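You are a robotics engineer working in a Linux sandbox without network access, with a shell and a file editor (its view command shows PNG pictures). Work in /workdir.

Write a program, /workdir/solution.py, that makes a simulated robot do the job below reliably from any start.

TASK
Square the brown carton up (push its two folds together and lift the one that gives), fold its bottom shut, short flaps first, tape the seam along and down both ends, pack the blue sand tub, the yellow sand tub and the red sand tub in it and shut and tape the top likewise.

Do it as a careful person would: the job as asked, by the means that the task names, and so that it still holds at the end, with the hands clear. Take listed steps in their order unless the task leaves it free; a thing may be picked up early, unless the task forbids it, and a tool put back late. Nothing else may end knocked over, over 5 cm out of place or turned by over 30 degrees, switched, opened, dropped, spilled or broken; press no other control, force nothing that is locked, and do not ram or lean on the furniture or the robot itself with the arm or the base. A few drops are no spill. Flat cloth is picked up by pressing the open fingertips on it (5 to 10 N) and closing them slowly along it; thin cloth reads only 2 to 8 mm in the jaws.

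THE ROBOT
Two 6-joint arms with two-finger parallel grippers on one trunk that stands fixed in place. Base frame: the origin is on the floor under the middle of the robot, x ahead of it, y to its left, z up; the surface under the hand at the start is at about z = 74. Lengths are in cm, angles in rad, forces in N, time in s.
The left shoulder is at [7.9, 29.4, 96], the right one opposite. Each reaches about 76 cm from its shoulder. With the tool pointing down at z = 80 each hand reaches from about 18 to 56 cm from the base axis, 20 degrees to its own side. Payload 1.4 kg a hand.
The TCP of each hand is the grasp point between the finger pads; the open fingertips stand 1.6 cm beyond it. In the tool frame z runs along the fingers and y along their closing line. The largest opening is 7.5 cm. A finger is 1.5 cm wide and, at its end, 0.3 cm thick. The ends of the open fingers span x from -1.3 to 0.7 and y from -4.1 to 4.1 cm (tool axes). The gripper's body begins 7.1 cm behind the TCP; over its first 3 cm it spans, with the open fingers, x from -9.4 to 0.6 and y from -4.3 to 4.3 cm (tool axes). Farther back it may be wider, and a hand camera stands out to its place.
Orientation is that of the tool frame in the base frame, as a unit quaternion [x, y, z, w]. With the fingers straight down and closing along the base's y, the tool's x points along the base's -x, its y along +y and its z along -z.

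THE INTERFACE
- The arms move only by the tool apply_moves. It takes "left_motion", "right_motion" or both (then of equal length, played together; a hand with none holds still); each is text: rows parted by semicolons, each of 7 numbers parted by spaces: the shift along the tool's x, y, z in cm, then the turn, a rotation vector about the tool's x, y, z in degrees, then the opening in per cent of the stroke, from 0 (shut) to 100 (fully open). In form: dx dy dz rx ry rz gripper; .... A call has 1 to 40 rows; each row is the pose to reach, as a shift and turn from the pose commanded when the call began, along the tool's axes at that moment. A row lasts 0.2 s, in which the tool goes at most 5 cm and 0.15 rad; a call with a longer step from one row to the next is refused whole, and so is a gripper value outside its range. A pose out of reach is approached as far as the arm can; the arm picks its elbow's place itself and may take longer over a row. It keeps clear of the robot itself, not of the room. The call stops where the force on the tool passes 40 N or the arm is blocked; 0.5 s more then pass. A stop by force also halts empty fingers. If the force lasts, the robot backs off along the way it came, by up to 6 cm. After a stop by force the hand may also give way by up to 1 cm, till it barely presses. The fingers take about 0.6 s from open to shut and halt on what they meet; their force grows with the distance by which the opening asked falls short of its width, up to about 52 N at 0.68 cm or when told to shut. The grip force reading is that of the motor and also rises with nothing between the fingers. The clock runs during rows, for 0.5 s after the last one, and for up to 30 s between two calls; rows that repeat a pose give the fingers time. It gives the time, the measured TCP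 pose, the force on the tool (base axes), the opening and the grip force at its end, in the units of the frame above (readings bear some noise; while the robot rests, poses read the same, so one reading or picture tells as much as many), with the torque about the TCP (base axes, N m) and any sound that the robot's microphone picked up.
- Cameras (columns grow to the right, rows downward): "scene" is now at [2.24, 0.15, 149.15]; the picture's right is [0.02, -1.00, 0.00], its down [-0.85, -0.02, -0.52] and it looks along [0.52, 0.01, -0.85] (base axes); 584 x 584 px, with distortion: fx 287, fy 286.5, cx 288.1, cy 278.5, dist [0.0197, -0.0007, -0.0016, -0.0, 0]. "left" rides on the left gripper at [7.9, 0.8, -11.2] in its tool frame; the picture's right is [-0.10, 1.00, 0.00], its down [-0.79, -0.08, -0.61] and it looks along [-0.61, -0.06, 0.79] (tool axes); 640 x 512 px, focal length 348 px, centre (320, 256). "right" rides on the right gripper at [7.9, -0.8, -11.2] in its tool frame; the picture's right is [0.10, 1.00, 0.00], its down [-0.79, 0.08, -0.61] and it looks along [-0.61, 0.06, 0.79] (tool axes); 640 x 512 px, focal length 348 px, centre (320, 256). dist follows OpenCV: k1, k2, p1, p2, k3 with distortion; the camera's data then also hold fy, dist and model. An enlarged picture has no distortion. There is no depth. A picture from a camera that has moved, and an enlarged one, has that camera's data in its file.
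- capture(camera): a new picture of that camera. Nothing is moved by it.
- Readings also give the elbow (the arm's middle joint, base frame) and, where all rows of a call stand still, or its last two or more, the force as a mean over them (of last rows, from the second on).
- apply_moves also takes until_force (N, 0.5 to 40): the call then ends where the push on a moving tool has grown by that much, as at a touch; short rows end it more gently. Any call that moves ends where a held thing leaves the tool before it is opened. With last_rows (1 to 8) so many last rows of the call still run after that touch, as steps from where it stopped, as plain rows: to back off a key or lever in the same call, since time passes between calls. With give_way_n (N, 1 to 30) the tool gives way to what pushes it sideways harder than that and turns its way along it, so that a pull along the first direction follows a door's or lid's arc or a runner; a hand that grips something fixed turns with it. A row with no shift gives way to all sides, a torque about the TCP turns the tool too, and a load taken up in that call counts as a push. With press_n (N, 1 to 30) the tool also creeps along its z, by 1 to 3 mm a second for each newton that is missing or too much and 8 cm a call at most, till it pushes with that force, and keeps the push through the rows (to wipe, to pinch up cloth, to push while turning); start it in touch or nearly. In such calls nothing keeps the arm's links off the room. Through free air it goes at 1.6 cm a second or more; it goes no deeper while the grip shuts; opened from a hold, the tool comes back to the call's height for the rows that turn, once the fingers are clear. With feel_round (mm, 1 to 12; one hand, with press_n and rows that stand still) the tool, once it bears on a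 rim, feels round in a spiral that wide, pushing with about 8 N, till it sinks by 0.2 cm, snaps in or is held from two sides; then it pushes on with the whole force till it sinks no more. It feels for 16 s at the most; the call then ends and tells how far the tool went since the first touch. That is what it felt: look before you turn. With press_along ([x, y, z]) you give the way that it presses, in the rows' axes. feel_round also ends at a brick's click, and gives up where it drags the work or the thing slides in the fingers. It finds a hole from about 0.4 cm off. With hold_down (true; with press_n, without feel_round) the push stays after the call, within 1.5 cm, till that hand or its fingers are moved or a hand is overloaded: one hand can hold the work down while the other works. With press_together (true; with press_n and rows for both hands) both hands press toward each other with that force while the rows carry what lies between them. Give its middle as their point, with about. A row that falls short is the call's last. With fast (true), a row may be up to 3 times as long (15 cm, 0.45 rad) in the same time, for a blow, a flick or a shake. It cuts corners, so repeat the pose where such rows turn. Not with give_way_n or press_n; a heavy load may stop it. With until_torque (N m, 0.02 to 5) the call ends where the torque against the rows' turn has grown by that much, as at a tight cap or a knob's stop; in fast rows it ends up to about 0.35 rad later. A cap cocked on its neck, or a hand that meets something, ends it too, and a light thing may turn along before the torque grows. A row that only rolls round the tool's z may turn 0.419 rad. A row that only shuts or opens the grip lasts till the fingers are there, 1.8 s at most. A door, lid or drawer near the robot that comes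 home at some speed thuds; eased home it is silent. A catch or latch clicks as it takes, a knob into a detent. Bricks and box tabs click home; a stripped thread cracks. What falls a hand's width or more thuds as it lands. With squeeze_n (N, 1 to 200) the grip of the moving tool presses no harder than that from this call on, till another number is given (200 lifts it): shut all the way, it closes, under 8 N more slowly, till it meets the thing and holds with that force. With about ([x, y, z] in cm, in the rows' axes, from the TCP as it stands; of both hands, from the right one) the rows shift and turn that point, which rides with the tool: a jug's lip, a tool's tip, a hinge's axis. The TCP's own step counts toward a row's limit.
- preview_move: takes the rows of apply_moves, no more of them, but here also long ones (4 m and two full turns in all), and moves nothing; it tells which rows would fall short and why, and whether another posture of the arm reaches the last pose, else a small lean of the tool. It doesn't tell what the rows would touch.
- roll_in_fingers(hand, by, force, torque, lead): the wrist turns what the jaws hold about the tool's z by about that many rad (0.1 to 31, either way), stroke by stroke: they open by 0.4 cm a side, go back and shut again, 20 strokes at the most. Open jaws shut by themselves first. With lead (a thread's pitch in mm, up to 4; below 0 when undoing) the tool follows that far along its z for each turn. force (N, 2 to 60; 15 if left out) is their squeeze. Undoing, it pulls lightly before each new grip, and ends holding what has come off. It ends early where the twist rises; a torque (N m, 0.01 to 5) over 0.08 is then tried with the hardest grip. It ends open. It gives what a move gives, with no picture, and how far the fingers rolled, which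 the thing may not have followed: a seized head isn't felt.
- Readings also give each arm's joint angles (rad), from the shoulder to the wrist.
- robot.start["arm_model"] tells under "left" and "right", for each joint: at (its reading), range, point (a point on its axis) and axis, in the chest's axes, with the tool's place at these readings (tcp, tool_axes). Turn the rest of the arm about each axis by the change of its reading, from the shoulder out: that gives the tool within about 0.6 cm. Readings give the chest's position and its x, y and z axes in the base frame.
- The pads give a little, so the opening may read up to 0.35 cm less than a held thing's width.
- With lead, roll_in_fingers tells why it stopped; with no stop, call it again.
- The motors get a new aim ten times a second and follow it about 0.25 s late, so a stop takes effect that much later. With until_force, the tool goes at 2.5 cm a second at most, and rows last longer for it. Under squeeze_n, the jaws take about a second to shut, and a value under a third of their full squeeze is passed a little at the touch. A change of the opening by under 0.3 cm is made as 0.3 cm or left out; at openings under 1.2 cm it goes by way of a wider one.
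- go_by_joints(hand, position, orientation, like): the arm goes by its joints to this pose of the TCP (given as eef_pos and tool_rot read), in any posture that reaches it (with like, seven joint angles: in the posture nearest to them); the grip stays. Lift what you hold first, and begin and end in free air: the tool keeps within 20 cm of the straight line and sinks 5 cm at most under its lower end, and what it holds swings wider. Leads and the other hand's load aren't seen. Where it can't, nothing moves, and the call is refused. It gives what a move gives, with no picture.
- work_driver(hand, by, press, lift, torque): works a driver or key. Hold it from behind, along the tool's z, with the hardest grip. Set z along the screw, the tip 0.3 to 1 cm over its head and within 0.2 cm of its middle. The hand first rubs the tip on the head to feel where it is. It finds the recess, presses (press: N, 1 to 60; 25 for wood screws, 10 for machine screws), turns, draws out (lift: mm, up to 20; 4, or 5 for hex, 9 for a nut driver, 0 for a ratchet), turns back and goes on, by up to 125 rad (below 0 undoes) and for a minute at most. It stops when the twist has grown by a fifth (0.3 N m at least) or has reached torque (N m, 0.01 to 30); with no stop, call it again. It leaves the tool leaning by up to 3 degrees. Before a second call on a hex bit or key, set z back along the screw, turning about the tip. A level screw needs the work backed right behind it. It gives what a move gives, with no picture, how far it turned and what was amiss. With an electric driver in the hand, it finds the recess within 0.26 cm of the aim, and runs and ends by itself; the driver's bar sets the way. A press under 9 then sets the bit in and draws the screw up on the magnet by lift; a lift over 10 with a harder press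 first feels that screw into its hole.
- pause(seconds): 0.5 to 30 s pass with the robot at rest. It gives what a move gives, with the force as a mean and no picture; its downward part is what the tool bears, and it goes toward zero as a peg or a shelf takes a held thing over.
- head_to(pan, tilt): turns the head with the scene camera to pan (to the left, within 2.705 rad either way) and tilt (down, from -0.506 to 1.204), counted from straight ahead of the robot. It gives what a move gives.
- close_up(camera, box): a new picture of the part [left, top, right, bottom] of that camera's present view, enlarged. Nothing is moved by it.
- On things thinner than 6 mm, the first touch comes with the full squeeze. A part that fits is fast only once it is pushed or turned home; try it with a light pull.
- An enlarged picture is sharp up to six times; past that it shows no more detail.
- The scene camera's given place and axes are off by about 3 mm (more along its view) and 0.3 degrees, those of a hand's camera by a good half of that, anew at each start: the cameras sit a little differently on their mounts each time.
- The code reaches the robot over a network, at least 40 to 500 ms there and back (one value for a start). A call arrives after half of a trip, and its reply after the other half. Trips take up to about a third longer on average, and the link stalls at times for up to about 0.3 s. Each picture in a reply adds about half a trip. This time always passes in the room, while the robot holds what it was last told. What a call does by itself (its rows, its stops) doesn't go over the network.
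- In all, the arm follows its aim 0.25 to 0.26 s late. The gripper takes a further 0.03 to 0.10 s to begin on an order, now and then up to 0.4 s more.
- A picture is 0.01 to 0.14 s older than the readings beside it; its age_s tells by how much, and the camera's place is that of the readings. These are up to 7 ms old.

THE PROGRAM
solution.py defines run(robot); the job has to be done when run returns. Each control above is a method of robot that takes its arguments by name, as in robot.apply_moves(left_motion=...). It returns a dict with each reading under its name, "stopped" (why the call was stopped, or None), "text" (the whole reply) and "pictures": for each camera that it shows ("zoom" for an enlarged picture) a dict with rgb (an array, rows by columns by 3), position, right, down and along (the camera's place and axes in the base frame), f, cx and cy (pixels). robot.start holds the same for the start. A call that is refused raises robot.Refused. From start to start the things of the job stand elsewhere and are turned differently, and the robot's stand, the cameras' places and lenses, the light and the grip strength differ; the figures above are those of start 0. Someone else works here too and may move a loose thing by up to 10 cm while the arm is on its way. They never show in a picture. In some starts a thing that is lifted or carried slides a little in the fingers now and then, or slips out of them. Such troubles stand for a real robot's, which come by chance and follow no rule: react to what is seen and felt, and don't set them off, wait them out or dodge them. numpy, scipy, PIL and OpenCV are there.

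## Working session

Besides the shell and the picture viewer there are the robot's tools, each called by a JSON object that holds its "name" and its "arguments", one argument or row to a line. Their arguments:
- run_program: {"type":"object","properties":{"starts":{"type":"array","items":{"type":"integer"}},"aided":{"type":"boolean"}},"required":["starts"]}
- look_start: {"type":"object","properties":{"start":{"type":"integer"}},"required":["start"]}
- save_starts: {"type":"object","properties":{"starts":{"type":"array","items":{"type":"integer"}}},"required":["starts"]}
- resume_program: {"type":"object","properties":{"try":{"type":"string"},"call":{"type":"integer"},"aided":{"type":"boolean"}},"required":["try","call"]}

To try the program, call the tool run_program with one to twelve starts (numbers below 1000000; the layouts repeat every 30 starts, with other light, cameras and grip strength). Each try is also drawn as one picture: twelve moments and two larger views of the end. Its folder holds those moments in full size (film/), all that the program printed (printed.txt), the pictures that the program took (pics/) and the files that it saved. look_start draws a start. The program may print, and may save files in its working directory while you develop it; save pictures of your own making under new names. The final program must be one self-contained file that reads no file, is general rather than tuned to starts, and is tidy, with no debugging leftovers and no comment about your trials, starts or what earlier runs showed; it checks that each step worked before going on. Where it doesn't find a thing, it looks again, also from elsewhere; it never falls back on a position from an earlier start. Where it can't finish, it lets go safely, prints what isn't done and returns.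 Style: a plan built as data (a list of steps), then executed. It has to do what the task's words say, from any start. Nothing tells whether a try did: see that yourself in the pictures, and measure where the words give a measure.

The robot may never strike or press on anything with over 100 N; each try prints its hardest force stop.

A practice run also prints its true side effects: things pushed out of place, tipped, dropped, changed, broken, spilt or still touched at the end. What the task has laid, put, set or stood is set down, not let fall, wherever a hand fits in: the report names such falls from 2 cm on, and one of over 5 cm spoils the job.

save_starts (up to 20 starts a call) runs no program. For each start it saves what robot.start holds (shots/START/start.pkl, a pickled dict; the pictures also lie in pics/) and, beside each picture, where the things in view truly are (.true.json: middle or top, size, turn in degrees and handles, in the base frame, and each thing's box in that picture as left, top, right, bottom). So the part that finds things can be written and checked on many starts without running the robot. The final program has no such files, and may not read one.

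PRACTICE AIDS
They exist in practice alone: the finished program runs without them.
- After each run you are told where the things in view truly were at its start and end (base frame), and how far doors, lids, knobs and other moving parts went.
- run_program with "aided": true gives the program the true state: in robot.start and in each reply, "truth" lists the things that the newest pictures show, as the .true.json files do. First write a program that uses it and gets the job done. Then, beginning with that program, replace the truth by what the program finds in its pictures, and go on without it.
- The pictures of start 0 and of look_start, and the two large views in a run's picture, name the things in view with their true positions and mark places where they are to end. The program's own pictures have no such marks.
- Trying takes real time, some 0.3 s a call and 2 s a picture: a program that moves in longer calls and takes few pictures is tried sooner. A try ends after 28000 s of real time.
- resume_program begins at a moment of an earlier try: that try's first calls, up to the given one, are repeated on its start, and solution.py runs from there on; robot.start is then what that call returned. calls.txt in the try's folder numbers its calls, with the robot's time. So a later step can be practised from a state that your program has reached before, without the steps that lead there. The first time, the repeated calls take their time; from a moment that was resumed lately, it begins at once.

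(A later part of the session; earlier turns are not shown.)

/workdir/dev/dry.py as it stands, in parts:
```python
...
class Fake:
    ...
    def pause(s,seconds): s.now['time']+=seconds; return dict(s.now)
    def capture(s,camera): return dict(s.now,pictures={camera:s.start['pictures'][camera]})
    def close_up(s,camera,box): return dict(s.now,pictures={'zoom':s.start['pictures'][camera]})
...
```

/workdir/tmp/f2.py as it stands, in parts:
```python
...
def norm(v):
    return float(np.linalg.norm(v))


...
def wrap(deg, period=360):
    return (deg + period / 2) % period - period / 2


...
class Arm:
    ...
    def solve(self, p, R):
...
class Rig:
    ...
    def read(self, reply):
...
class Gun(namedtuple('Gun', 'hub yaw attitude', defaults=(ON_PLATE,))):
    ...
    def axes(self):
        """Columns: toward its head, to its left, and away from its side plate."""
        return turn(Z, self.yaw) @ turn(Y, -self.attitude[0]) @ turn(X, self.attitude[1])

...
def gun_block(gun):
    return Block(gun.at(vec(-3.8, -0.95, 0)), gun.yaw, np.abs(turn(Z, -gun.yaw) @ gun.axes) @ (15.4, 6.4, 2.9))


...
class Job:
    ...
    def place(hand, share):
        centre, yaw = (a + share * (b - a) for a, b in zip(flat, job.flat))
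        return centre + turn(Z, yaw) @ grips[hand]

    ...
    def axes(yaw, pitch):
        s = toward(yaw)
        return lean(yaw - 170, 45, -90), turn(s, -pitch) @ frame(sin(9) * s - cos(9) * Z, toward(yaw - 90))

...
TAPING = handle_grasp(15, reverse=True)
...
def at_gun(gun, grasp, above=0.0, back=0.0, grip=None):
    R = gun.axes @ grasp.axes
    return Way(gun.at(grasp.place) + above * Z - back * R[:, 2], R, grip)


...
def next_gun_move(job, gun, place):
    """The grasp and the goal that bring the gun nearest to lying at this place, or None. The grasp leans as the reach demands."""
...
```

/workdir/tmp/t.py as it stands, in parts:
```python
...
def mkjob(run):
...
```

View /workdir/tmp/v.png

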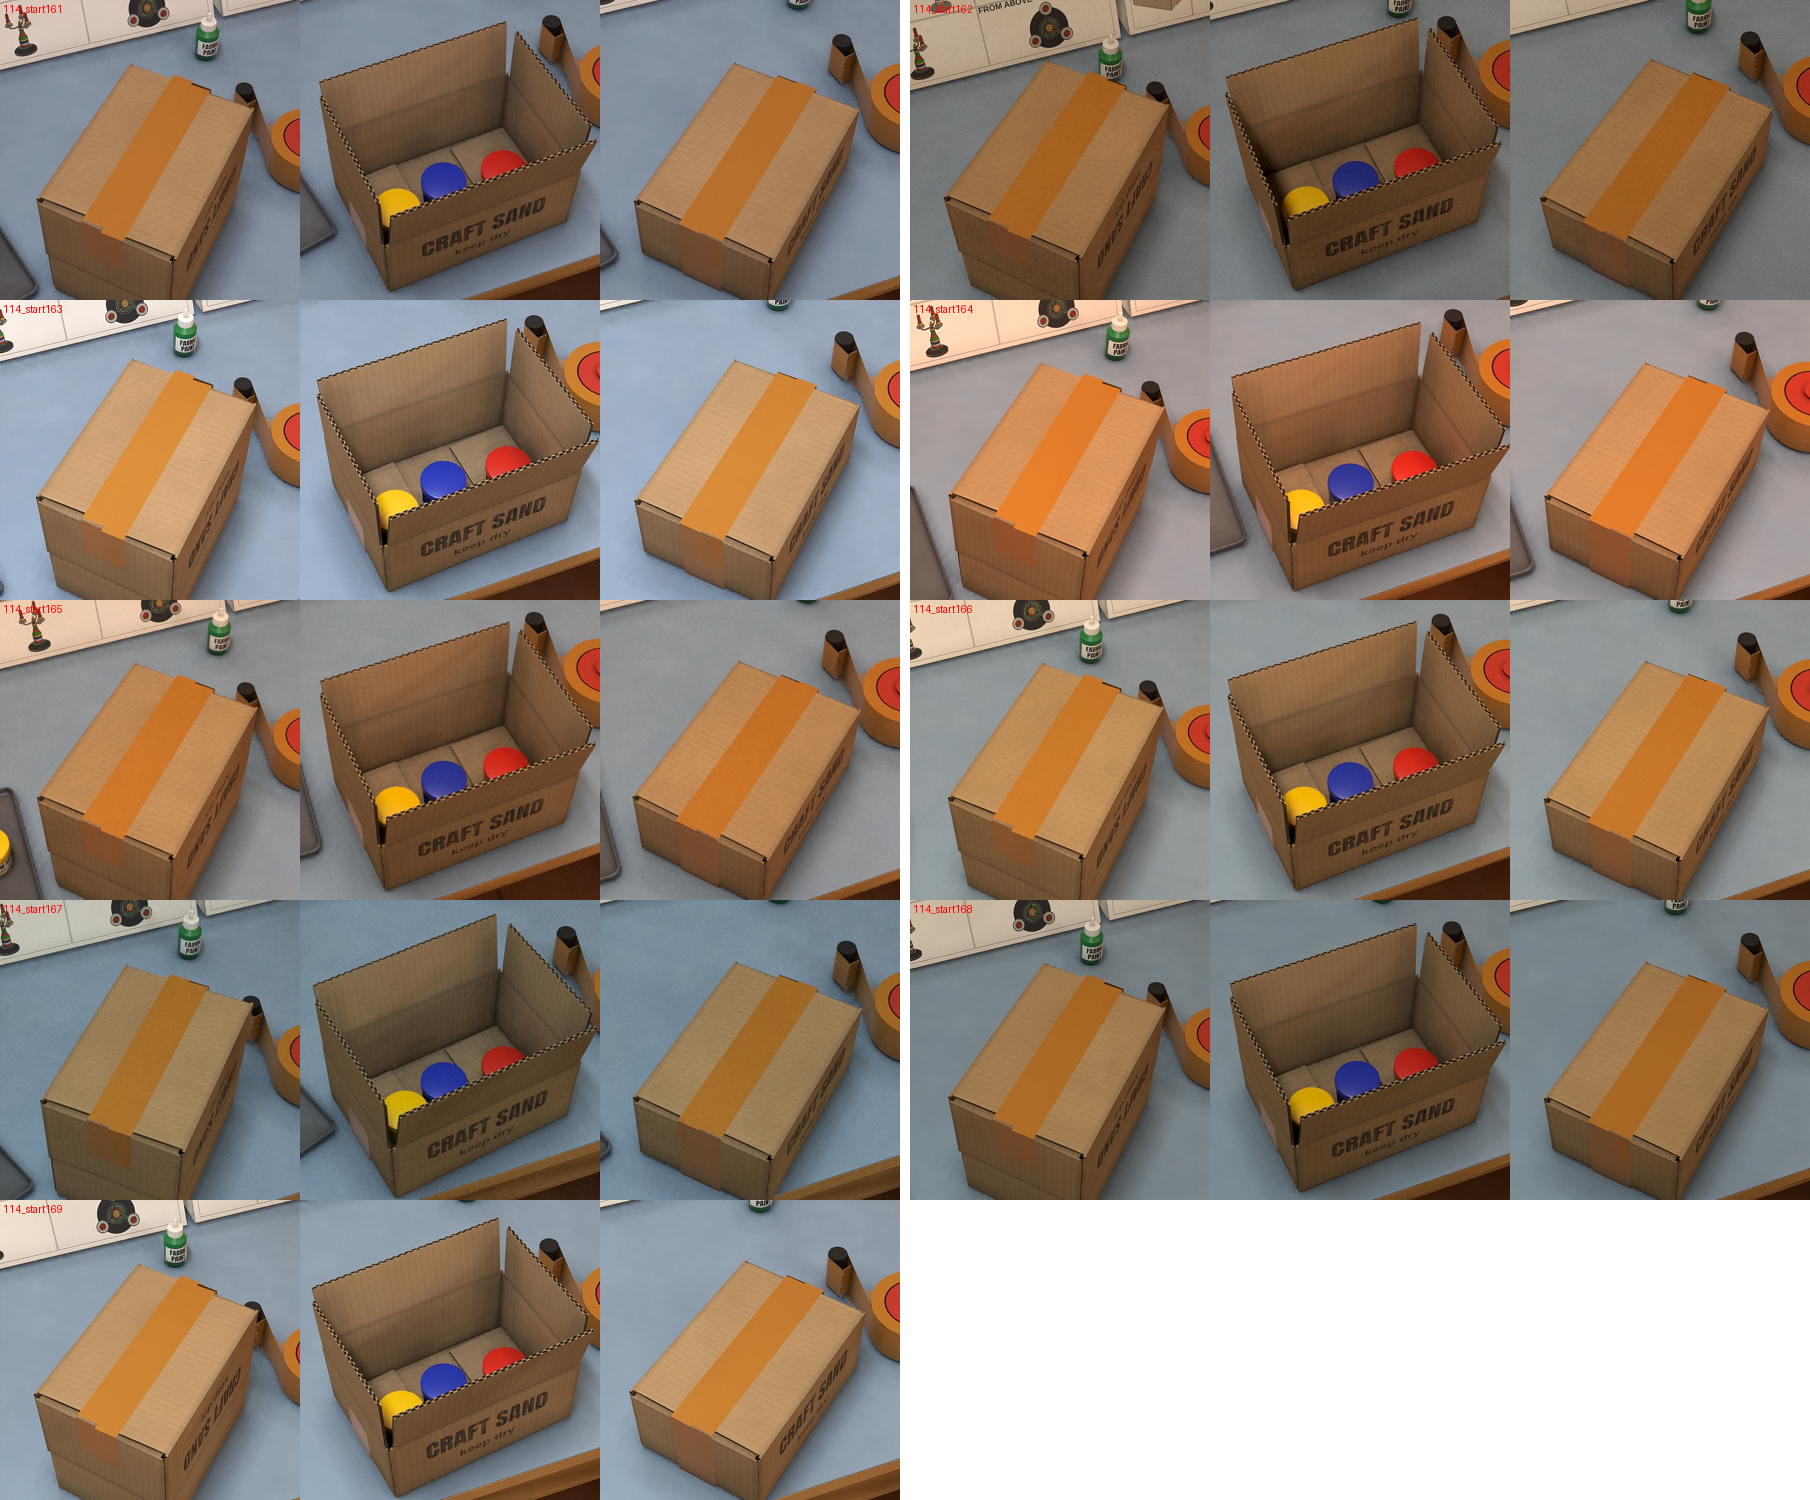

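```bash
cd /workdir; sed -n 205,236p runs/114_start168/calls.txt | tr '\n' ';'; echo; ls runs/114_start168/pics | grep png | sed -n 40,75p | tr '\n' ' '; ls runs/114_start168/film; cat src/dev.py | head -110; cat dev/mk.sh; cat tmp/o.py
```

```text
205 440.5 s close_up;206 441.4 s capture;207 441.5 s close_up;208 447.6 s apply_moves;209 447.6 s close_up;210 449.3 s apply_moves;211 450.7 s apply_moves;212 457.6 s apply_moves;213 466.1 s pause;214 469.7 s apply_moves;215 474.9 s apply_moves;216 474.9 s capture;217 475.0 s close_up;218 475.9 s capture;219 476.0 s close_up;220 482.4 s apply_moves;221 482.5 s capture;222 483.9 s apply_moves;223 485.4 s apply_moves;224 486.8 s apply_moves;225 487.5 s apply_moves;226 488.2 s apply_moves;227 489.4 s apply_moves;228 490.5 s apply_moves;229 491.3 s go_by_joints;230 492.9 s apply_moves;231 493.7 s apply_moves;232 494.4 s apply_moves;233 495.6 s apply_moves;234 496.7 s apply_moves;235 502.1 s apply_moves;236 502.2 s capture;
117_zoom.png 121_zoom.png 134_scene.png 135_zoom.png 136_scene.png 137_zoom.png 141_zoom.png 166_scene.png 167_zoom.png 168_scene.png 169_zoom.png 171_zoom.png 180_scene.png 181_zoom.png 182_scene.png 183_zoom.png 185_zoom.png 197_scene.png 198_zoom.png 199_scene.png 200_zoom.png 203_zoom.png 227_scene.png 228_zoom.png 229_scene.png 230_zoom.png 232_zoom.png 240_scene.png 241_zoom.png 242_scene.png 243_zoom.png 245_zoom.png 253_scene.png 254_zoom.png 255_scene.png 256_zoom.png 00_0s.png
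01_310s.png
02_502s.png
03_661s.png
04_794s.png
05_893s.png
06_1010s.png
07_1061s.png
08_1130s.png
09_1232s.png
10_1233s.png
11_1257s.png


# ---------------------------------------------------------------- DEV
import pickle, os, sys, traceback
LOG = open('log.txt', 'a', buffering=1) if __name__ != 'lib' else sys.stdout
TRUTH = {}
DEV = dict(quiet=0, time=0, margin=9)


def log(*a):
    print(*a, file=LOG)


def dev_start(start):
    if 'arm_model' not in start:
        start = dict(start, arm_model=ARM0)
        start.setdefault('chest position', [0, 0, 96])
    if not all(h in start.get('pictures', {}) for h in HANDS):
        d = dict(rgb=0, position=[0, 0, 0], right=X, down=Y, along=Z, f=1, cx=0, cy=0)
        start = dict(start, pictures=dict(left=d, right=d))
    return start


def dev_read(rig, r):
    DEV['time'] = r.get('time', DEV['time']); DEV['rig'] = rig
    for x in r.get('truth') or []:
        TRUTH[x['name']] = x
    DEV['heard'] = ''.join(l[7:] for l in r.get('text', '').split('\n') if l.startswith('heard:'))
    if r.get('truth'): DEV['fresh'] = {x['name']: x for x in r['truth']}


def dev_row(arm, q, margin):
    if margin < DEV['margin']:
        DEV['margin'] = margin; DEV['margin_q'] = (arm.name[0], np.round(q, 2).tolist(), f1(arm.fk(q)[0]))


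def dev_closest(arm, p, fit):
    a = math.degrees(norm(fit.fun[3:]) / 5)
    if a > DEV.get('bent', (0,))[0]: DEV['bent'] = (round(a, 1), arm.name[0], f1(p), np.round(fit.x, 2).tolist())


def f1(v):
    return '(' + ' '.join('%.1f' % x for x in v) + ')'


def dev_moved(rig, part, r):
    extra = [l for l in r['text'].split('\n') if l and not l.startswith(('time', 'stops so far', 'stopped in', 'left_', 'right_', 'chest', 'head', 'left joints', 'right joints', 'truth'))]
    if not DEV['quiet'] or r['stopped'] or any(not e.startswith('heard') for e in extra):
        log('t%.0f' % r['time'], *['%s %s e%s%s w%.1f' % (a.name[0], f1(a.goal()), f1(a.at() - a.goal()), ' F' + f1(a.force) + 'lag %.1f*%.2f' % (norm(a.command[0] - a.fk(a.q)[0]), DEV['share'][a.name]) if a.force.any() else '', a.width) for a in part], r['stopped'] or '', *extra)


def dev_follow(rig, ways, row, extras):
    if not DEV.get('dry'):
        log('   F', *['%s miss %s extra %s' % (h[0], f1(w.p - rig.arms[h].at()), f1(extras[h])) for h, w in zip(ways, row)])


def angles():
    if not TRUTH: return
    ab = lambda n: ''.join(w[0].upper() if w == 'back' else w[0] for w in n.split()[2:])
    c = TRUTH.get('brown carton', {})
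    log('   ANG', ' '.join('%s=%.0f' % (ab(n), t['now']) for n, t in sorted(TRUTH.items()) if 'now' in t), c.get('centre'), c.get('yaw'), c.get('tilt'))


def dev_trouble(e):
    log('TROUBLE', e, [(f.name, f.lineno) for f in traceback.extract_tb(e.__traceback__)][1:])
    log('   BENT', *DEV.pop('bent', ()))
    if DEV.get('dry'): raise RuntimeError(e)
    DEV['quiet'] = 0
    try: DEV['rig'].zoom(vec(48, -22, 84), 32); angles()
    except Exception: pass


def mark(job, name):
    rig = job.rig
    log('MARK', name, DEV['time'])
    if DEV.get('bent', (0,))[0] > 1: log('   BENT', *DEV['bent'])
    DEV['bent'] = (0,)
    st = dict(job={k: v for k, v in job.__dict__.items() if k != 'rig'}, blocks=rig.blocks,
              arms={h: {k: getattr(a, k) for k in 'camera dq dp point command aim grip force q adrift'.split()} for h, a in rig.arms.items()})
    def plain(x):
        if isinstance(x, dict): return {k: plain(v) for k, v in x.items()}
        if isinstance(x, View): return None
        if isinstance(x, tuple) and hasattr(x, '_fields'): return ('NT', type(x).__name__, [plain(v) for v in x])
        if isinstance(x, list): return [plain(v) for v in x]
        return x
    with open('state_%s.pkl' % name, 'wb') as f:
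        pickle.dump((DEV['time'], pickle.dumps(plain(st))), f)
    return name == STOP


def resume(job):
    if 'RESUME' not in globals():
        return 0
    def rich(x):
        if isinstance(x, dict): return {k: rich(v) for k, v in x.items()}
        if isinstance(x, tuple) and len(x) == 3 and isinstance(x[0], str) and x[0] == 'NT': return globals()[x[1]](*[rich(v) for v in x[2]])
        if isinstance(x, list): return [rich(v) for v in x]
        return x
    st = rich(pickle.loads(RESUME))
    job.__dict__.update(st['job']); job.rig.blocks = st['blocks']
    for h, d in st['arms'].items():
        job.rig.arms[h].__dict__.update(d)
    job.rig.face(*HEAD_POSES[0])
    return int(RESUME_AT) + 1


ARM0 = {'left': {'at': [0.32498, 0.30177, 0.0, 1.58598, 1.25926, 1.56957, 0.32655], 'range': [[-2.58309, 3.01942], [-1.53589, 2.05949], [0.0, 0.0], [0.03491, 3.05433], [-1.53589, 1.53589], [0.03491, 3.10669], [-2.05949, 2.05949]], 'point': [[6.0, 30.0, -4.09], [7.89, 29.36, 0.0], [7.89, 29.36, 0.0], [15.33, 26.85, 25.21], [39.16, 18.82, 23.27], [42.87, 17.58, 15.85], [39.11, 18.84, 12.34]], 'axis': [[0.0, 0.0, -1.0], [0.3194, 0.9476, 0.0], [0.0, 0.0, 0.0], [0.3194, 0.9476, 0.0], [0.3194, 0.9476, 0.0], [0.9476, -0.3193, -0.0055], [0.0055, -0.0006, 1.0]], 'slides': [False, False, False, False, False, False, False], 'tcp': [34.63, 18.84, -0.74], 'tool_axes': [[-1.0, -0.0014, 0.0055], [-0.0014, 1.0, 0.0006], [-0.0055, 0.0006, -1.0]]}, 'right': {'at': [0.59376, 0.36722, 0.0, 1.49767, 1.27531, 1.56678, 0.59446], 'range': [[-2.58309, 3.01942], [-1.53589, 2.05949], [0.0, 0.0], [0.03491, 3.05433], [-1.53589, 1.53589], [0.03491, 3.10669], [-2.05949, 2.05949]], 'point': [[6.0, -30.0, -4.09], [7.66, -28.88, 0.0], [7.66, -28.88, 0.0], [15.51, -23.58, 24.64], [36.39, -9.48, 23.28], [39.67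, -7.27, 15.89], [36.39, -9.47, 12.35]], 'axis': [[0.0, 0.0, 1.0], [-0.5595, 0.8288, 0.0], [0.0, 0.0, 0.0], [-0.5595, 0.8288, 0.0], [-0.5595, 0.8288, 0.0], [-0.8288, -0.5595, -0.0015], [-0.001, 0.0042, -1.0]], 'slides': [False, False, False, False, False, False, False], 'tcp': [31.98, -9.41, -0.74], 'tool_axes': [[-1.0, 0.0007, 0.001], [0.0007, 1.0, 0.0042], [-0.001, 0.0042, -1.0]]}}
#!/bin/bash
# usage: [R=018:mark] [N=lines] dev/mk.sh extra files...   (dev build + dry run)
cd /workdir; cat src/a_base.py src/dev.py src/b_things.py src/c_*.py src/d_carton.py src/e_*.py src/f_plan.py src/t_truth.py src/z_dev.py "$@" > solution.py 2>/dev/null
if [ -n "$R" ]; then python3 - "$R" <<'P'
import sys,glob,pickle
t,m=sys.argv[1].split(':')
d=sorted(glob.glob('runs/%s*'%t))[0]
tm,st=pickle.load(open('%s/state_%s.pkl'%(d,m),'rb'))
calls=[l.split() for l in open(d+'/calls.txt') if l.split() and l.split()[0].isdigit()]
c=[int(l[0]) for l in calls if float(l[1])<=tm+0.051][-1]
open('solution.py','a').write('\nRESUME = %r\nRESUME_AT = %r\n'%(st,m))
print('resume try',d[5:],'call',c)
P
fi
python3 -m py_compile solution.py
./py dev/dry.py 2>&1 | cut -c1-400 | tail -${N:-2}
STOP, DEV_ONCE = None, 4
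```

View /workdir/tmp/m.png

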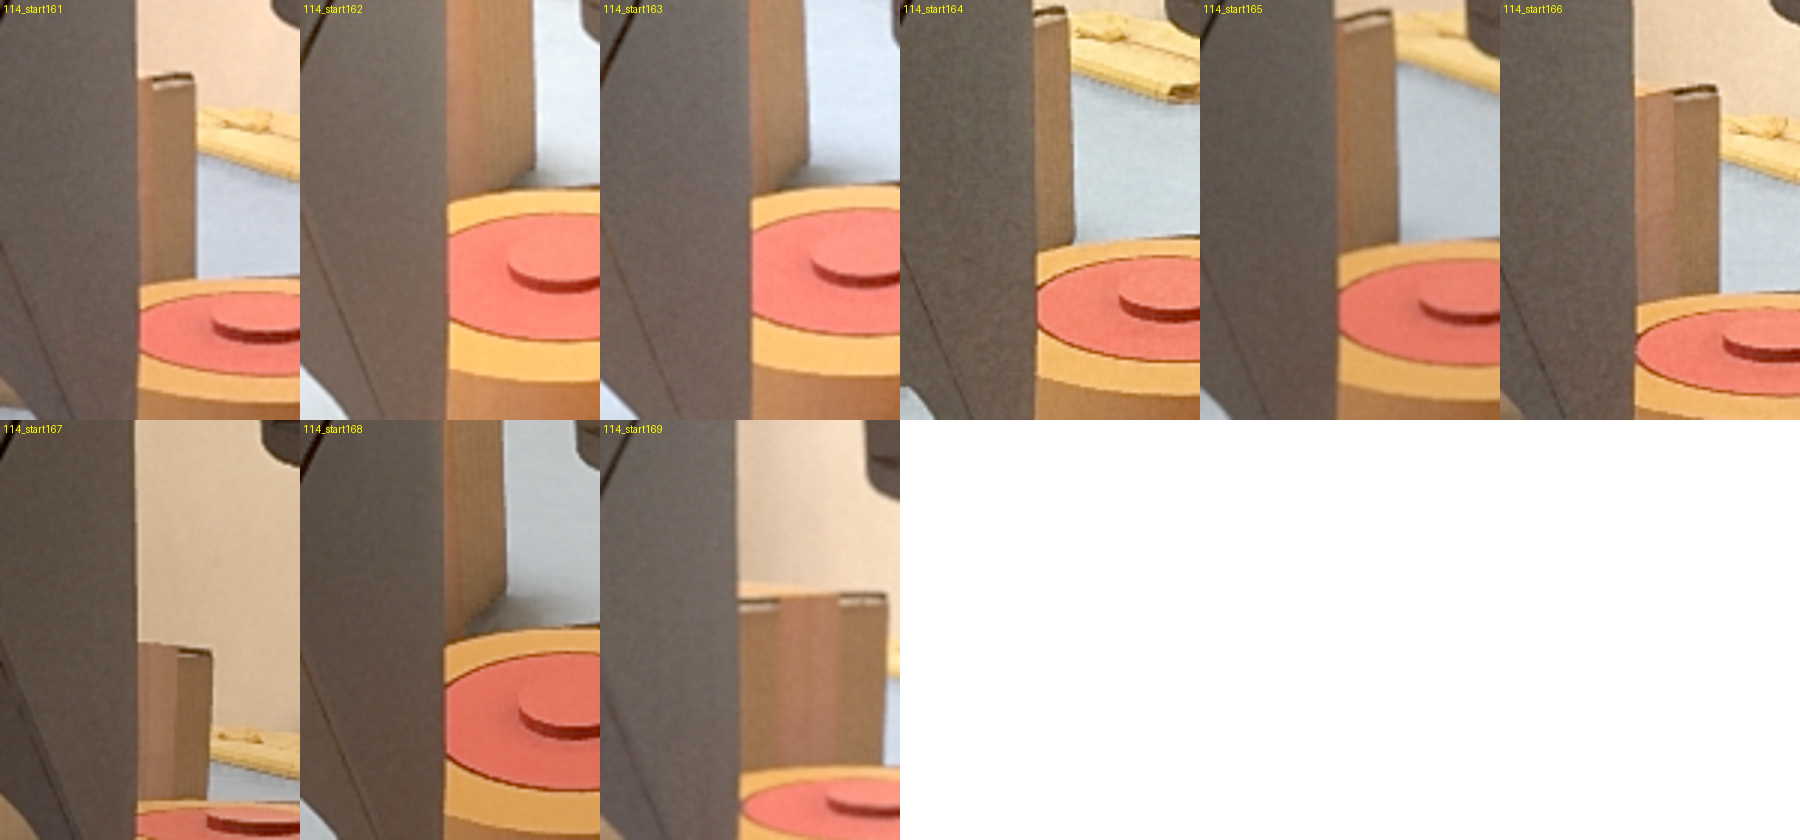

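```bash
cd /workdir; cat > solution.py <<'E'
def run(robot):
    s = robot.start
    print({k: s[k] for k in s if k.startswith('right')})
    for t in s.get('truth') or []:
        if 'gun' in t['name']: print(t)
    r = robot.pause(seconds=0.5)
    print({k: r[k] for k in r if k.startswith('right')})
    r = robot.capture(camera='scene')
    for t in r.get('truth') or []:
        if 'gun' in t['name']: print(t)
    robot.close_up(camera='scene', box=[260, 120, 560, 420])
E
```

```text
(no output)
```

{"name": "resume_program", "arguments": {
  "try": "114_start168",
  "call": 224,
  "aided": true
}}

```text
start 168: the program ran to its end; ended at 488 s after 3 calls; force stops 1, the hardest at 40 N; side effects: tape gun is still touched; picture: runs/115_start168/film.png
truly, at the start (base frame, cm): brown carton middle [47.4, -18.2, 74.2], turned -89.0 degrees; blue sand tub middle [46.9, 14.5, 76.5], turned -98.0 degrees; brown carton inside top [42.9, -18.3, 81.8], turned -89.0 degrees; yellow sand tub middle [51.4, 5.8, 76.5], turned -61.0 degrees; red sand tub middle [56.1, 14.5, 76.5], turned -92.0 degrees; brown carton left bottom flap middle [38.9, -14.8, 74.8], turned to 0.0 degrees (shut 90.0, open 0.0); brown carton front bottom flap middle [38.5, -18.3, 74.2], turned to 0.0 degrees (shut 90.0, open 0.0); brown carton left wall middle [47.3, -14.7, 74.8], turned to 2.0 degrees (shut 90.0, open 0.0); brown carton back bottom flap middle [38.7, -33.3, 75.1], turned to 0.0 degrees (shut 90.0, open 0.0); brown carton back wall middle [47.6, -33.2, 75.1], turned to 178.0 degrees (shut 90.0, open 0.0); brown carton left top flap middle [55.8, -14.6, 74.8], turned to 0.0 degrees (shut 90.0, open 0.0); brown carton front top flap middle [56.3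, -18.1, 74.2], turned to 0.0 degrees (shut 90.0, open 0.0); brown carton back top flap middle [56.4, -33.1, 75.1], turned to 0.0 degrees (shut 90.0, open 0.0); order tray middle [51.7, 10.6, 74.6], turned -80.0 degrees; folded yellow t-shirt middle [51.8, 35.8, 77.1], turned -89.0 degrees
truly, at the end (base frame, cm): brown carton middle [37.6, -21.4, 86.6], turned -87.0 degrees; blue sand tub middle [46.9, 14.5, 76.5], turned -98.0 degrees; yellow sand tub middle [51.4, 5.8, 76.5], turned -61.0 degrees; red sand tub middle [56.1, 14.5, 76.5], turned -92.0 degrees; red tape gun middle [60.3, -53.6, 77.8], turned 6.0 degrees; tea towel middle [52.7, -73.9, 76.1], its own corners [[41.5, -74.5, 74.1], [50.6, -78.7, 74.1], [65.5, -76.2, 74.1], [51.2, -76.6, 79.9]], 20% lying open; green fabric paint middle [78.0, -37.0, 77.9], turned -90.0 degrees; brown carton right bottom flap middle [45.8, -28.6, 91.3], turned to 91.1 degrees (shut 90.0, open 0.0); brown carton back top flap middle [52.8, -21.1, 77.8], turned to 1.6 degrees (shut 90.0, open 0.0); brown carton back wall middle [52.9, -21.1, 86.6], turned to 92.2 degrees (shut 90.0, open 0.0); folded yellow t-shirt middle [51.8, 35.8, 77.1], turned -89.0 degrees; brown carton front top flap middle [37.6, -21.4, 77.8], turned to 0.1 degrees (shut 90.0, open 0.0); brown carton back bottom flap middle [50.2, -21.2, 94.3], turned to 46.8 degrees (shut 90.0, open 0.0); folded yellow t-shirt middle [52.9, 35.1, 75.0], turned -91.0 degrees; brown carton front bottom flap middle [40.3, -21.2, 94.4], turned to 45.7 degrees (shut 90.0, open 0.0); carton leaflet middle [94.4, -64.0, 87.3], turned -90.0 degrees
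truly, parts that move: brown carton left bottom flap turns from 90 (shut) to 0 (open) degrees: 0 at the start, 0 to 145.8 on the way, 88.5 at the end; brown carton front bottom flap turns from 90 (shut) to 0 (open) degrees: 0 at the start, -35.3 to 79.8 on the way, 45.7 at the end; brown carton left wall turns from 90 (shut) to 0 (open) degrees: 2 at the start, 2 to 135 on the way, 87.8 at the end; brown carton back bottom flap turns from 90 (shut) to 0 (open) degrees: 0 at the start, -20.6 to 80.9 on the way, 46.8 at the end; brown carton back wall turns from 90 (shut) to 0 (open) degrees: 178 at the start, 45 to 178 on the way, 92.2 at the end; brown carton left top flap turns from 90 (shut) to 0 (open) degrees: 0 at the start, 0 to 0 on the way, 0 at the end; brown carton front top flap turns from 90 (shut) to 0 (open) degrees: 0 at the start, -1.8 to 4.5 on the way, 0.1 at the end; brown carton back top flap turns from 90 (shut) to 0 (open) degrees: 0 at the start, 0 to 4.5 on the way, 1.6 at the end
{'right_eef_pos': [56.35, -58.62, 81.81], 'right_tool_rot': [-0.075, 0.975, -0.019, 0.207], 'right_ft_force': [-18.8, 10.2, -6.2], 'right_wrist_torque': [-0.18, 0.02, -0.01], 'right_width': 2.18, 'right_grip_force': 54.2, 'right_joint angles': [-0.529, 1.283, 0.0, 0.443, 1.047, 1.37, -0.646], 'right_elbow': [29.61, -43.8, 103.5], "right joints allow a turn about the tool's z of": [0.0, -1.396]}
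{'name': 'red tape gun', 'centre': [60.2, -53.4, 77.9], 'size': [30.7, 12.5, 5.8], 'yaw': 6.0, 'tilt': 4, 'foot_top_z': [73.9, 82.0], 'handles': [[51.1, -56.2, 78.3]]}
{'right_eef_pos': [56.06, -58.76, 81.28], 'right_tool_rot': [-0.076, 0.977, -0.021, 0.2], 'right_ft_force': [3.4, -1.8, -2.4], 'right_mean force': [-31.29, 19.43, -7.02], 'right_wrist_torque': [-0.15, -0.05, 0.07], 'right_width': 2.18, 'right_grip_force': 53.9, 'right_joint angles': [-0.531, 1.283, 0.0, 0.461, 1.038, 1.381, -0.651], 'right_elbow': [29.61, -43.8, 103.5]}
{'name': 'red tape gun', 'centre': [60.3, -53.6, 77.9], 'size': [30.7, 12.5, 5.8], 'yaw': 7.0, 'tilt': 4, 'foot_top_z': [73.9, 81.8], 'handles': [[51.2, -56.4, 78.3]]}
```

```bash
cd /workdir; cp tmp/final_v2.py solution.py; cat tmp/t.py; cat dev/dry.py
```

```text
import json,sys,glob,pickle,time,numpy as np,cv2,collections
from PIL import Image
g={'__name__':'lib'}; exec(compile(open('/workdir/tmp/f2.py').read(),'s','exec'),g); globals().update(g)
class R: start=pickle.load(open('/workdir/shots/28/start.pkl','rb'))
def mkjob(run):
    job=Job(R)
    def rich(x):
        if isinstance(x, dict): return {k: rich(v) for k, v in x.items()}
        if isinstance(x, tuple) and len(x) == 3 and isinstance(x[0], str) and x[0] == 'NT': return g[x[1]](*[rich(v) for v in x[2]])
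        if isinstance(x, list): return [rich(v) for v in x]
        return x
    st=rich(pickle.loads(pickle.load(open('runs/%s/state_11.pkl'%run,'rb'))[1]))
    job.__dict__.update(st['job']); job.rig.blocks=st['blocks']
    for h,d in st['arms'].items(): job.rig.arms[h].__dict__.update(d)
    return job
if len(sys.argv)>2:
  job=mkjob(sys.argv[1]); att=g[sys.argv[2]]
  print('edge',job.edge,job.gun_rest,job.taping)
  for yaw in (90,135,180,225):
    for hub in ((job.edge+8,job.gun_rest.hub[1]-3),(54.5,-59),(62,-48),(68,-45)):
        job.gun=resting_gun(hub,yaw,att); t=time.time()
        m=next_gun_move(job,job.gun_rest)
        print(sys.argv[2],yaw,np.round(hub),m and (np.round(job.gun.axes@m[0].axes[:,2],1),np.round(m[1].hub),round(m[1].yaw),np.round(m[1].axes@m[0].axes[:,2],1)),'%.0fs'%(time.time()-t))
import sys,os,pickle,time,traceback
import numpy as np
from scipy.spatial.transform import Rotation as Rot
os.makedirs('/tmp/dry',exist_ok=True); os.chdir('/tmp/dry')
g={'__name__':'lib'}; exec(compile(open('/workdir/solution.py').read(),'solution.py','exec'),g)
HANDS=g['HANDS']; vec=g['vec']; Z=g['Z']; Box=g['Box']
class Fake:
    class Refused(Exception): pass
    def __init__(s):
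        s.start=pickle.load(open('/workdir/shots/28/start.pkl','rb'))
        s.now=dict(s.start); s.now['stopped']=None; s.now['text']=''
        s.kin={h:g['Arm'](h,s.start['arm_model'][h],vec(0,0,96)) for h in HANDS}
        s.q={h:s.kin[h].q0.copy() for h in HANDS}
        s.cmd={h:s.kin[h].chain(s.q[h])[:2] for h in HANDS}
        s.gap=99; s.rows={h:[] for h in HANDS}; s.true={}
    def put(s,h,p,R,q):
        s.q[h]=q; s.cmd[h]=(p,R); s.now[h+'_eef_pos']=p; s.now[h+'_tool_rot']=Rot.from_matrix(R).as_quat(); s.now[h+'_joint angles']=np.insert(q,2,0)
    def apply_moves(s,**k):
        rows={h:[np.array(r.split(),float) for r in k[h+'_motion'].split(';')] for h in HANDS if h+'_motion' in k}
        base=dict(s.cmd); n=len(next(iter(rows.values()))); arms=g['DEV']['rig'].arms; worst=99
        for i in range(n):
            for h in rows:
                r=rows[h][i]; p0,R0=base[h]; prev=s.cmd[h]
                p=p0+R0@r[:3]; R=R0@Rot.from_rotvec(np.radians(r[3:6])).as_matrix()
                assert np.linalg.norm(p-prev[0])<=5.001 and np.linalg.norm(g['rotvec'](prev[1].T@R))<=.1501,'step'
                s.put(h,p,R,s.kin[h].ik(p,R,s.q[h])[0]); s.now[h+'_width']=round(max(r[6]*.075,g['DEV'].get('width',{}).get(h,0)),2)
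            if s.rows:
                for h in rows: s.true[h]=s.rows[h].pop(0) if s.rows[h] else (print("   DIVIDED",h) or s.true[h])
            a,b=[arms[h].balls(s.true.get(h,s.q[h])) for h in HANDS]
            Dm=np.linalg.norm(a[:,None,:3]-b[None,:,:3],axis=2)-a[:,None,3]-b[None,:,3]
            if Dm.min()<worst: worst=Dm.min(); pair=tuple(int(t) for t in np.unravel_index(Dm.argmin(),Dm.shape))
        for h in rows:
            p,R=s.kin[h].chain(s.true[h])[:2]; s.now[h+'_eef_pos']=p; s.now[h+'_tool_rot']=Rot.from_matrix(R).as_quat(); s.now[h+'_joint angles']=np.insert(s.true[h],2,0)
        if worst<3: print('   arms gap %.1f'%worst,'%d/%d'%pair)
        s.gap=min(s.gap,worst)
        s.now['time']+=n*.2+.5
        return dict(s.now,text='')
    def pause(s,seconds): s.now['time']+=seconds; return dict(s.now)
    def capture(s,camera): return dict(s.now,pictures={camera:s.start['pictures'][camera]})
    def close_up(s,camera,box): return dict(s.now,pictures={'zoom':s.start['pictures'][camera]})
    def go_by_joints(s,**k): return dict(s.now)
    def head_to(s,**k): return dict(s.now)
r=Fake()
dr=g['dev_row']
ALL=[]
g['dev_row']=lambda a,q,m:(dr(a,q,m),r.rows[a.name].append(q),ALL.append((a.name,q,a.point)))
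if 'RESUME' in g:
    st=pickle.loads(g['RESUME'])
    for h in HANDS:
        a=st['arms'][h]; r.put(h,*a['command'],r.kin[h].ik(*a['command'],a['q'])[0])
    r.start=dict(r.now,pictures=r.start['pictures'])
LAY=pickle.load(open('/workdir/dev/layouts.pkl','rb'))[int(os.environ.get('L',28))]
D=vec(*LAY['d'],0); Block=g['Block']
def see_table(job):
    job.edge=35+D[0]; job.right_end=-85; job.table=np.zeros(3)
    job.rig.blocks['table']=Block(vec(job.edge+50,0,64),0,vec(50,120,10)); job.rig.blocks['boards']=Block(vec(job.edge+58,0,74),0,vec(20,120,60))
def see_tray(job): job.rig.blocks['tray']=Block(vec(*LAY['tray'][:2],74),LAY['tray'][2],vec(9.5,9.5,1.2))
RNG=np.random.default_rng(int(os.environ.get('SEED',0))); NOISE=float('SEED' in os.environ)
if NOISE:
    for c in LAY['tubs']:
        if RNG.random()<.3:
            for _ in range(50):
                p=np.array(LAY['tubs'][c][:2])+RNG.uniform(3,10)*g['toward'](RNG.uniform(0,360))[:2]
                if min(np.hypot(*(p-np.array(LAY['tubs'][o][:2]))) for o in LAY['tubs'] if o!=c)>5.5 and np.abs((p-LAY['tray'][:2])@g['turn'](Z,LAY['tray'][2])[:2,:2]).max()<7: LAY['tubs'][c]=vec(*p,76); break
    def noisy(f,dyaw,sd):
        def h(job,*a):
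            f(job,*a); job.expect(box=Box(job.box.centre+vec(*RNG.normal(0,sd,2),0),job.box.yaw+RNG.normal(dyaw,2.5)))
        return h
    def cal(job,hand):
        a=job.rig.arms[hand]; a.dq=np.radians(RNG.normal(0,1,6)*(.8,.8,.8,2.5,2.5,2.5)); a.dp=RNG.normal(0,1,3)*(1.2,.5,.5); a.reckon_aim()
    NY={'square':(0,.7),'stand':(-3,.9),'swivel':(0,.9),'lay_down':(0,1.3),'fold_long_flap':(0,.3)}
    g['PLAN'][:]=[st._replace(action=noisy(st.action,*NY[st.action.__name__])) if st.action.__name__ in NY else st for st in g['PLAN']]
def see_box(job,stances=(),scan=()):
    if job.box is None: job.expect(box=Box(vec(*LAY['flat'][:2],74),LAY['flat'][2]+180))
    if sys._getframe(1).f_code.co_name=='route': return Box(job.box.centre+vec(*eval(os.environ.get('LAG','0,1')),0),job.box.yaw+(-7 if job.box.yaw>120 else 7))
    return job.box
GUN=[float(x) for x in os.environ.get('GUN','%f,%f,0'%(65+D[0],-54+D[1])).split(',')]
if NOISE and 'GUN' not in os.environ: GUN=[GUN[0]+RNG.normal(0,1.5),GUN[1]+RNG.normal(0,1.5),RNG.normal(-3,5)]
def see_gun(job):
    job.gun=job.gun or g['Gun'](vec(*GUN[:2],76.9),GUN[2]); job.rig.blocks['gun']=g['gun_block'](job.gun); return job.gun
def see_tub(job,c):
    if c not in job.rig.blocks: job.rig.blocks[c]=g['tub_block'](g['level'](LAY['tubs'][c],78.6))
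    return job.rig.blocks[c].centre+2.1*Z
def feel(rig,arm,place):
    rig.move(**{arm.name:g['Way'](place-Z)}); return place[2]
g['Rig'].feel=feel; g['Rig'].heard=lambda s:'rip snap'; g['Seam'].confirm_tape=lambda s:0
def see_roller(job):
    seam=g['Seam'](job); job.rig.travel(seam.arm,seam.way(-5.5,-2)); T=g['TAPING']; g['hold_gun'](job,T._replace(axes=g['turn'](g['Y'],float(os.environ.get('SAG',0)))@T.axes))
class Col:
    tub=lid=lambda s,c:0
    def __init__(s,v,t): s.bluish=s.yellowish=s.reddish=s.red=s.blue=s.yellow=s.light=np.zeros((9,9))
g['View'].sample=lambda s,im,P:np.tile((np.abs(np.arange(41)-20)<6)*1.,(9,1))
def widths(f,hand,w):
    def h(job,*a):
        k=hand or a[0].name; g['DEV']['width']={k:w}
        try: return f(job,*a)
        finally: g['DEV']['width']={}
    return h
def mark(j,n):
    print('   margin %.2f'%g['DEV']['margin'],g['DEV']['margin_q'] if g['DEV']['margin']<.12 else ''); print('   BENT',*g['DEV']['bent']) if g['DEV'].get('bent',(0,))[0]>3 else 0; g['DEV'].update(margin=9,bent=(0,)); return n==g['STOP']
g.update(see_table=see_table,see_tray=see_tray,see_box=see_box,see_gun=see_gun,see_tub=see_tub,confirm_box=lambda job:0,see_roller=see_roller,Colours=Col,fit_arm=lambda *a:9,
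  find_lid=lambda v,c,m,h,z,x,y:vec(np.mean(x),np.mean(y),z),find_tub=lambda v,m,l:l,angles=lambda:0,mark=mark,glance=lambda *a:(g['DEV']['rig'].scene,Col(0,0),0),
  pinch_board=widths(g['pinch_board'],None,.2),take_tub=widths(g['take_tub'],None,5),take_gun=widths(g['take_gun'],'right',2.2))
g['PLAN'][:]=[st._replace(check=None) for st in g['PLAN']]
if not os.environ.get('CAL'): g['PLAN'][1:3]=[st._replace(action=cal if NOISE else lambda *a:0) for st in g['PLAN'][1:3]]
if 'Seam' in g:
    real=g['Seam'].roller
    def roller(m):
        a,u=real(m); F=m.arm.force; fs=F@m.s; E=2*g['END']
        if fs>2: return (-1.2,u) if u<.4 else (1.0,1.2)
        if F[2]<-2: return (a,1.2) if a<E+.4 else (E+1.2,-1.5)
        if fs<-2: return E+1.2,u
        return a,u
    g['Seam'].roller=roller
g['DEV']['dry']=True
t=time.time()
try: g['run'](r); print('DRY OK arms gap %.1f'%r.gap,'time',round(r.now['time']),'cpu %.1f'%(time.time()-t))
except Exception as e: print('DRY FAIL',repr(e),[(f.name,f.lineno) for f in traceback.extract_tb(e.__traceback__)][1:])
pickle.dump(ALL,open('/tmp/dry/rows.pkl','wb'))
```

```bash
cd /workdir; cat > tmp/t7.py <<'E'
import sys; A=sys.argv[1:]; sys.argv=sys.argv[:1]
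exec(open('/workdir/tmp/t.py').read())
def elbow(job,gun,grasp):
    arm=job.rig.right
    return min(arm.solve(w.p,w.R)[0][2] for w in (at_gun(gun,grasp,*o) for o in ((0,0),(5,0),(0,7))))
def chain(job,gun,place):
    out=[]
    for _ in range(6):
        job.gun=gun
        if norm(gun_block(gun).centre - gun_block(place).centre) < 2.8 and abs(wrap(gun.yaw - place.yaw)) < 12: return out
        m=next_gun_move(job,gun,place)
        if m is None: return out+['NONE']
        z=m[0].axes[:,2]
        out.append('t%d%s q3 %.2f>%.2f'%(round(math.degrees(math.asin(z[0]))),'r' if m[0].axes[1,1]<0 else '',elbow(job,gun,m[0]),elbow(job,m[1],m[0])))
        gun=m[1]
    return out+['LONG']
seen={}
for f in sorted(glob.glob('runs/*/state_11.pkl'),reverse=True):
    run=f.split('/')[1]; L=int(run.split('start')[1])%30
    if int(run[:3])>=95: seen.setdefault(L,run)
for L in sorted(seen):
    if A and str(L) not in A: continue
    job=mkjob(seen[L]); h=job.gun_home
    print(L,seen[L],'home %d,%d,%d'%(*h.hub[:2],h.yaw),'rest %d,%d,%d'%(*job.gun_rest.hub[:2],job.gun_rest.yaw),chain(job,h,job.gun_rest),chain(job,job.gun_rest,h),'tape q3 %.2f'%elbow(job,job.gun_rest,TAPING),flush=True)
E
./py tmp/t7.py
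```

```text
0 101_start60 home 56,-53,-8 rest 53,-44,52 ['t19 q3 1.55>1.08'] ['t19 q3 1.08>1.55'] tape q3 1.08
1 101_start61 home 64,-56,-1 rest 53,-44,52 ['t25 q3 0.68>0.86'] ['t25 q3 0.86>0.68'] tape q3 0.87
2 100_start62 home 69,-52,-2 rest 54,-44,53 ['t31 q3 0.81>0.82'] ['t31 q3 0.82>0.81'] tape q3 0.83
3 101_start63 home 60,-53,0 rest 53,-44,52 ['t19 q3 1.07>0.93'] ['t19 q3 0.93>1.07'] tape q3 0.94
4 101_start64 home 68,-51,23 rest 53,-44,52 ['t49 q3 0.70>0.80'] ['t49 q3 0.80>0.70'] tape q3 0.96
5 100_start65 home 63,-39,3 rest 53,-35,62 ['t19 q3 1.29>1.15'] ['t19 q3 1.15>1.29'] tape q3 1.15
6 101_start66 home 69,-56,4 rest 53,-44,52 ['t37 q3 0.76>1.02'] ['t37 q3 1.02>0.76'] tape q3 1.05
7 101_start67 home 62,-50,-2 rest 53,-44,52 ['t19 q3 1.24>1.10'] ['t19 q3 1.10>1.24'] tape q3 1.09
8 100_start68 home 69,-49,2 rest 53,-44,53 ['t25 q3 0.77>0.98'] ['t25 q3 0.98>0.77'] tape q3 0.97
9 101_start69 home 65,-52,3 rest 53,-44,52 ['t25 q3 0.72>0.87'] ['t25 q3 0.87>0.72'] tape q3 0.87
10 101_start70 home 55,-50,-10 rest 53,-44,52 ['t19 q3 1.60>0.96'] ['t19 q3 0.96>1.60'] tape q3 0.96
11 101_start71 home 67,-54,6 rest 53,-45,52 ['t31 q3 0.67>0.92'] ['t31 q3 0.92>0.67'] tape q3 0.93
12 101_start72 home 61,-43,2 rest 53,-40,57 ['t19 q3 1.35>1.06'] ['t19 q3 1.06>1.35'] tape q3 1.06
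13 101_start73 home 58,-55,10 rest 53,-44,52 ['t19 q3 0.82>0.90'] ['t19 q3 0.90>0.82'] tape q3 0.92
14 111_start74 home 59,-63,5 rest 53,-49,47 ['t31 q3 0.71>0.73'] ['t31 q3 0.73>0.71'] tape q3 0.74
15 111_start75 home 66,-53,2 rest 53,-44,52 ['t25 q3 0.66>0.93'] ['t25 q3 0.93>0.66'] tape q3 0.93
16 111_start76 home 68,-47,6 rest 53,-44,53 ['t31 q3 0.86>0.82'] ['t31 q3 0.82>0.86'] tape q3 0.83
17 111_start77 home 74,-51,5 rest 54,-47,50 ['t43 q3 0.72>0.71'] ['t43 q3 0.71>0.72'] tape q3 0.82
18 111_start78 home 65,-52,6 rest 53,-44,52 ['t19 q3 0.57>1.03'] ['t19 q3 1.03>0.57'] tape q3 1.03
19 111_start79 home 70,-45,16 rest 54,-42,55 ['t37 q3 0.73>0.81'] ['t37 q3 0.81>0.73'] tape q3 0.85
20 111_start80 home 72,-49,14 rest 53,-44,53 ['t37 q3 0.51>0.93'] ['t37 q3 0.93>0.51'] tape q3 0.97
21 111_start81 home 59,-54,1 rest 53,-44,52 ['t19 q3 1.12>0.96'] ['t19 q3 0.96>1.12'] tape q3 0.97
22 111_start82 home 59,-51,-13 rest 53,-44,52 ['t19 q3 1.41>0.97'] ['t19 q3 0.97>1.41'] tape q3 0.98
23 111_start83 home 54,-65,-7 rest 53,-47,49 ['t19 q3 0.83>0.76'] ['t19 q3 0.76>0.83'] tape q3 0.78
24 111_start84 home 68,-53,17 rest 53,-44,52 ['t43 q3 0.78>0.94'] ['t43 q3 0.94>0.78'] tape q3 1.01
25 111_start85 home 54,-42,5 rest 53,-39,58 ['t19 q3 1.72>1.05'] ['t19 q3 1.05>1.72'] tape q3 1.05
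26 100_start56 home 65,-49,8 rest 53,-44,52 ['t19 q3 0.79>1.01'] ['t19 q3 1.01>0.79'] tape q3 1.01
27 101_start57 home 67,-42,14 rest 53,-38,59 ['t25 q3 0.80>0.99'] ['t25 q3 0.99>0.80'] tape q3 0.99
28 100_start58 home 58,-53,5 rest 53,-44,52 ['t19 q3 1.16>1.03'] ['t19 q3 1.03>1.16'] tape q3 1.03
29 100_start59 home 59,-53,5 rest 53,-44,52 ['t19 q3 1.11>0.96'] ['t19 q3 0.96>1.11'] tape q3 0.97
```

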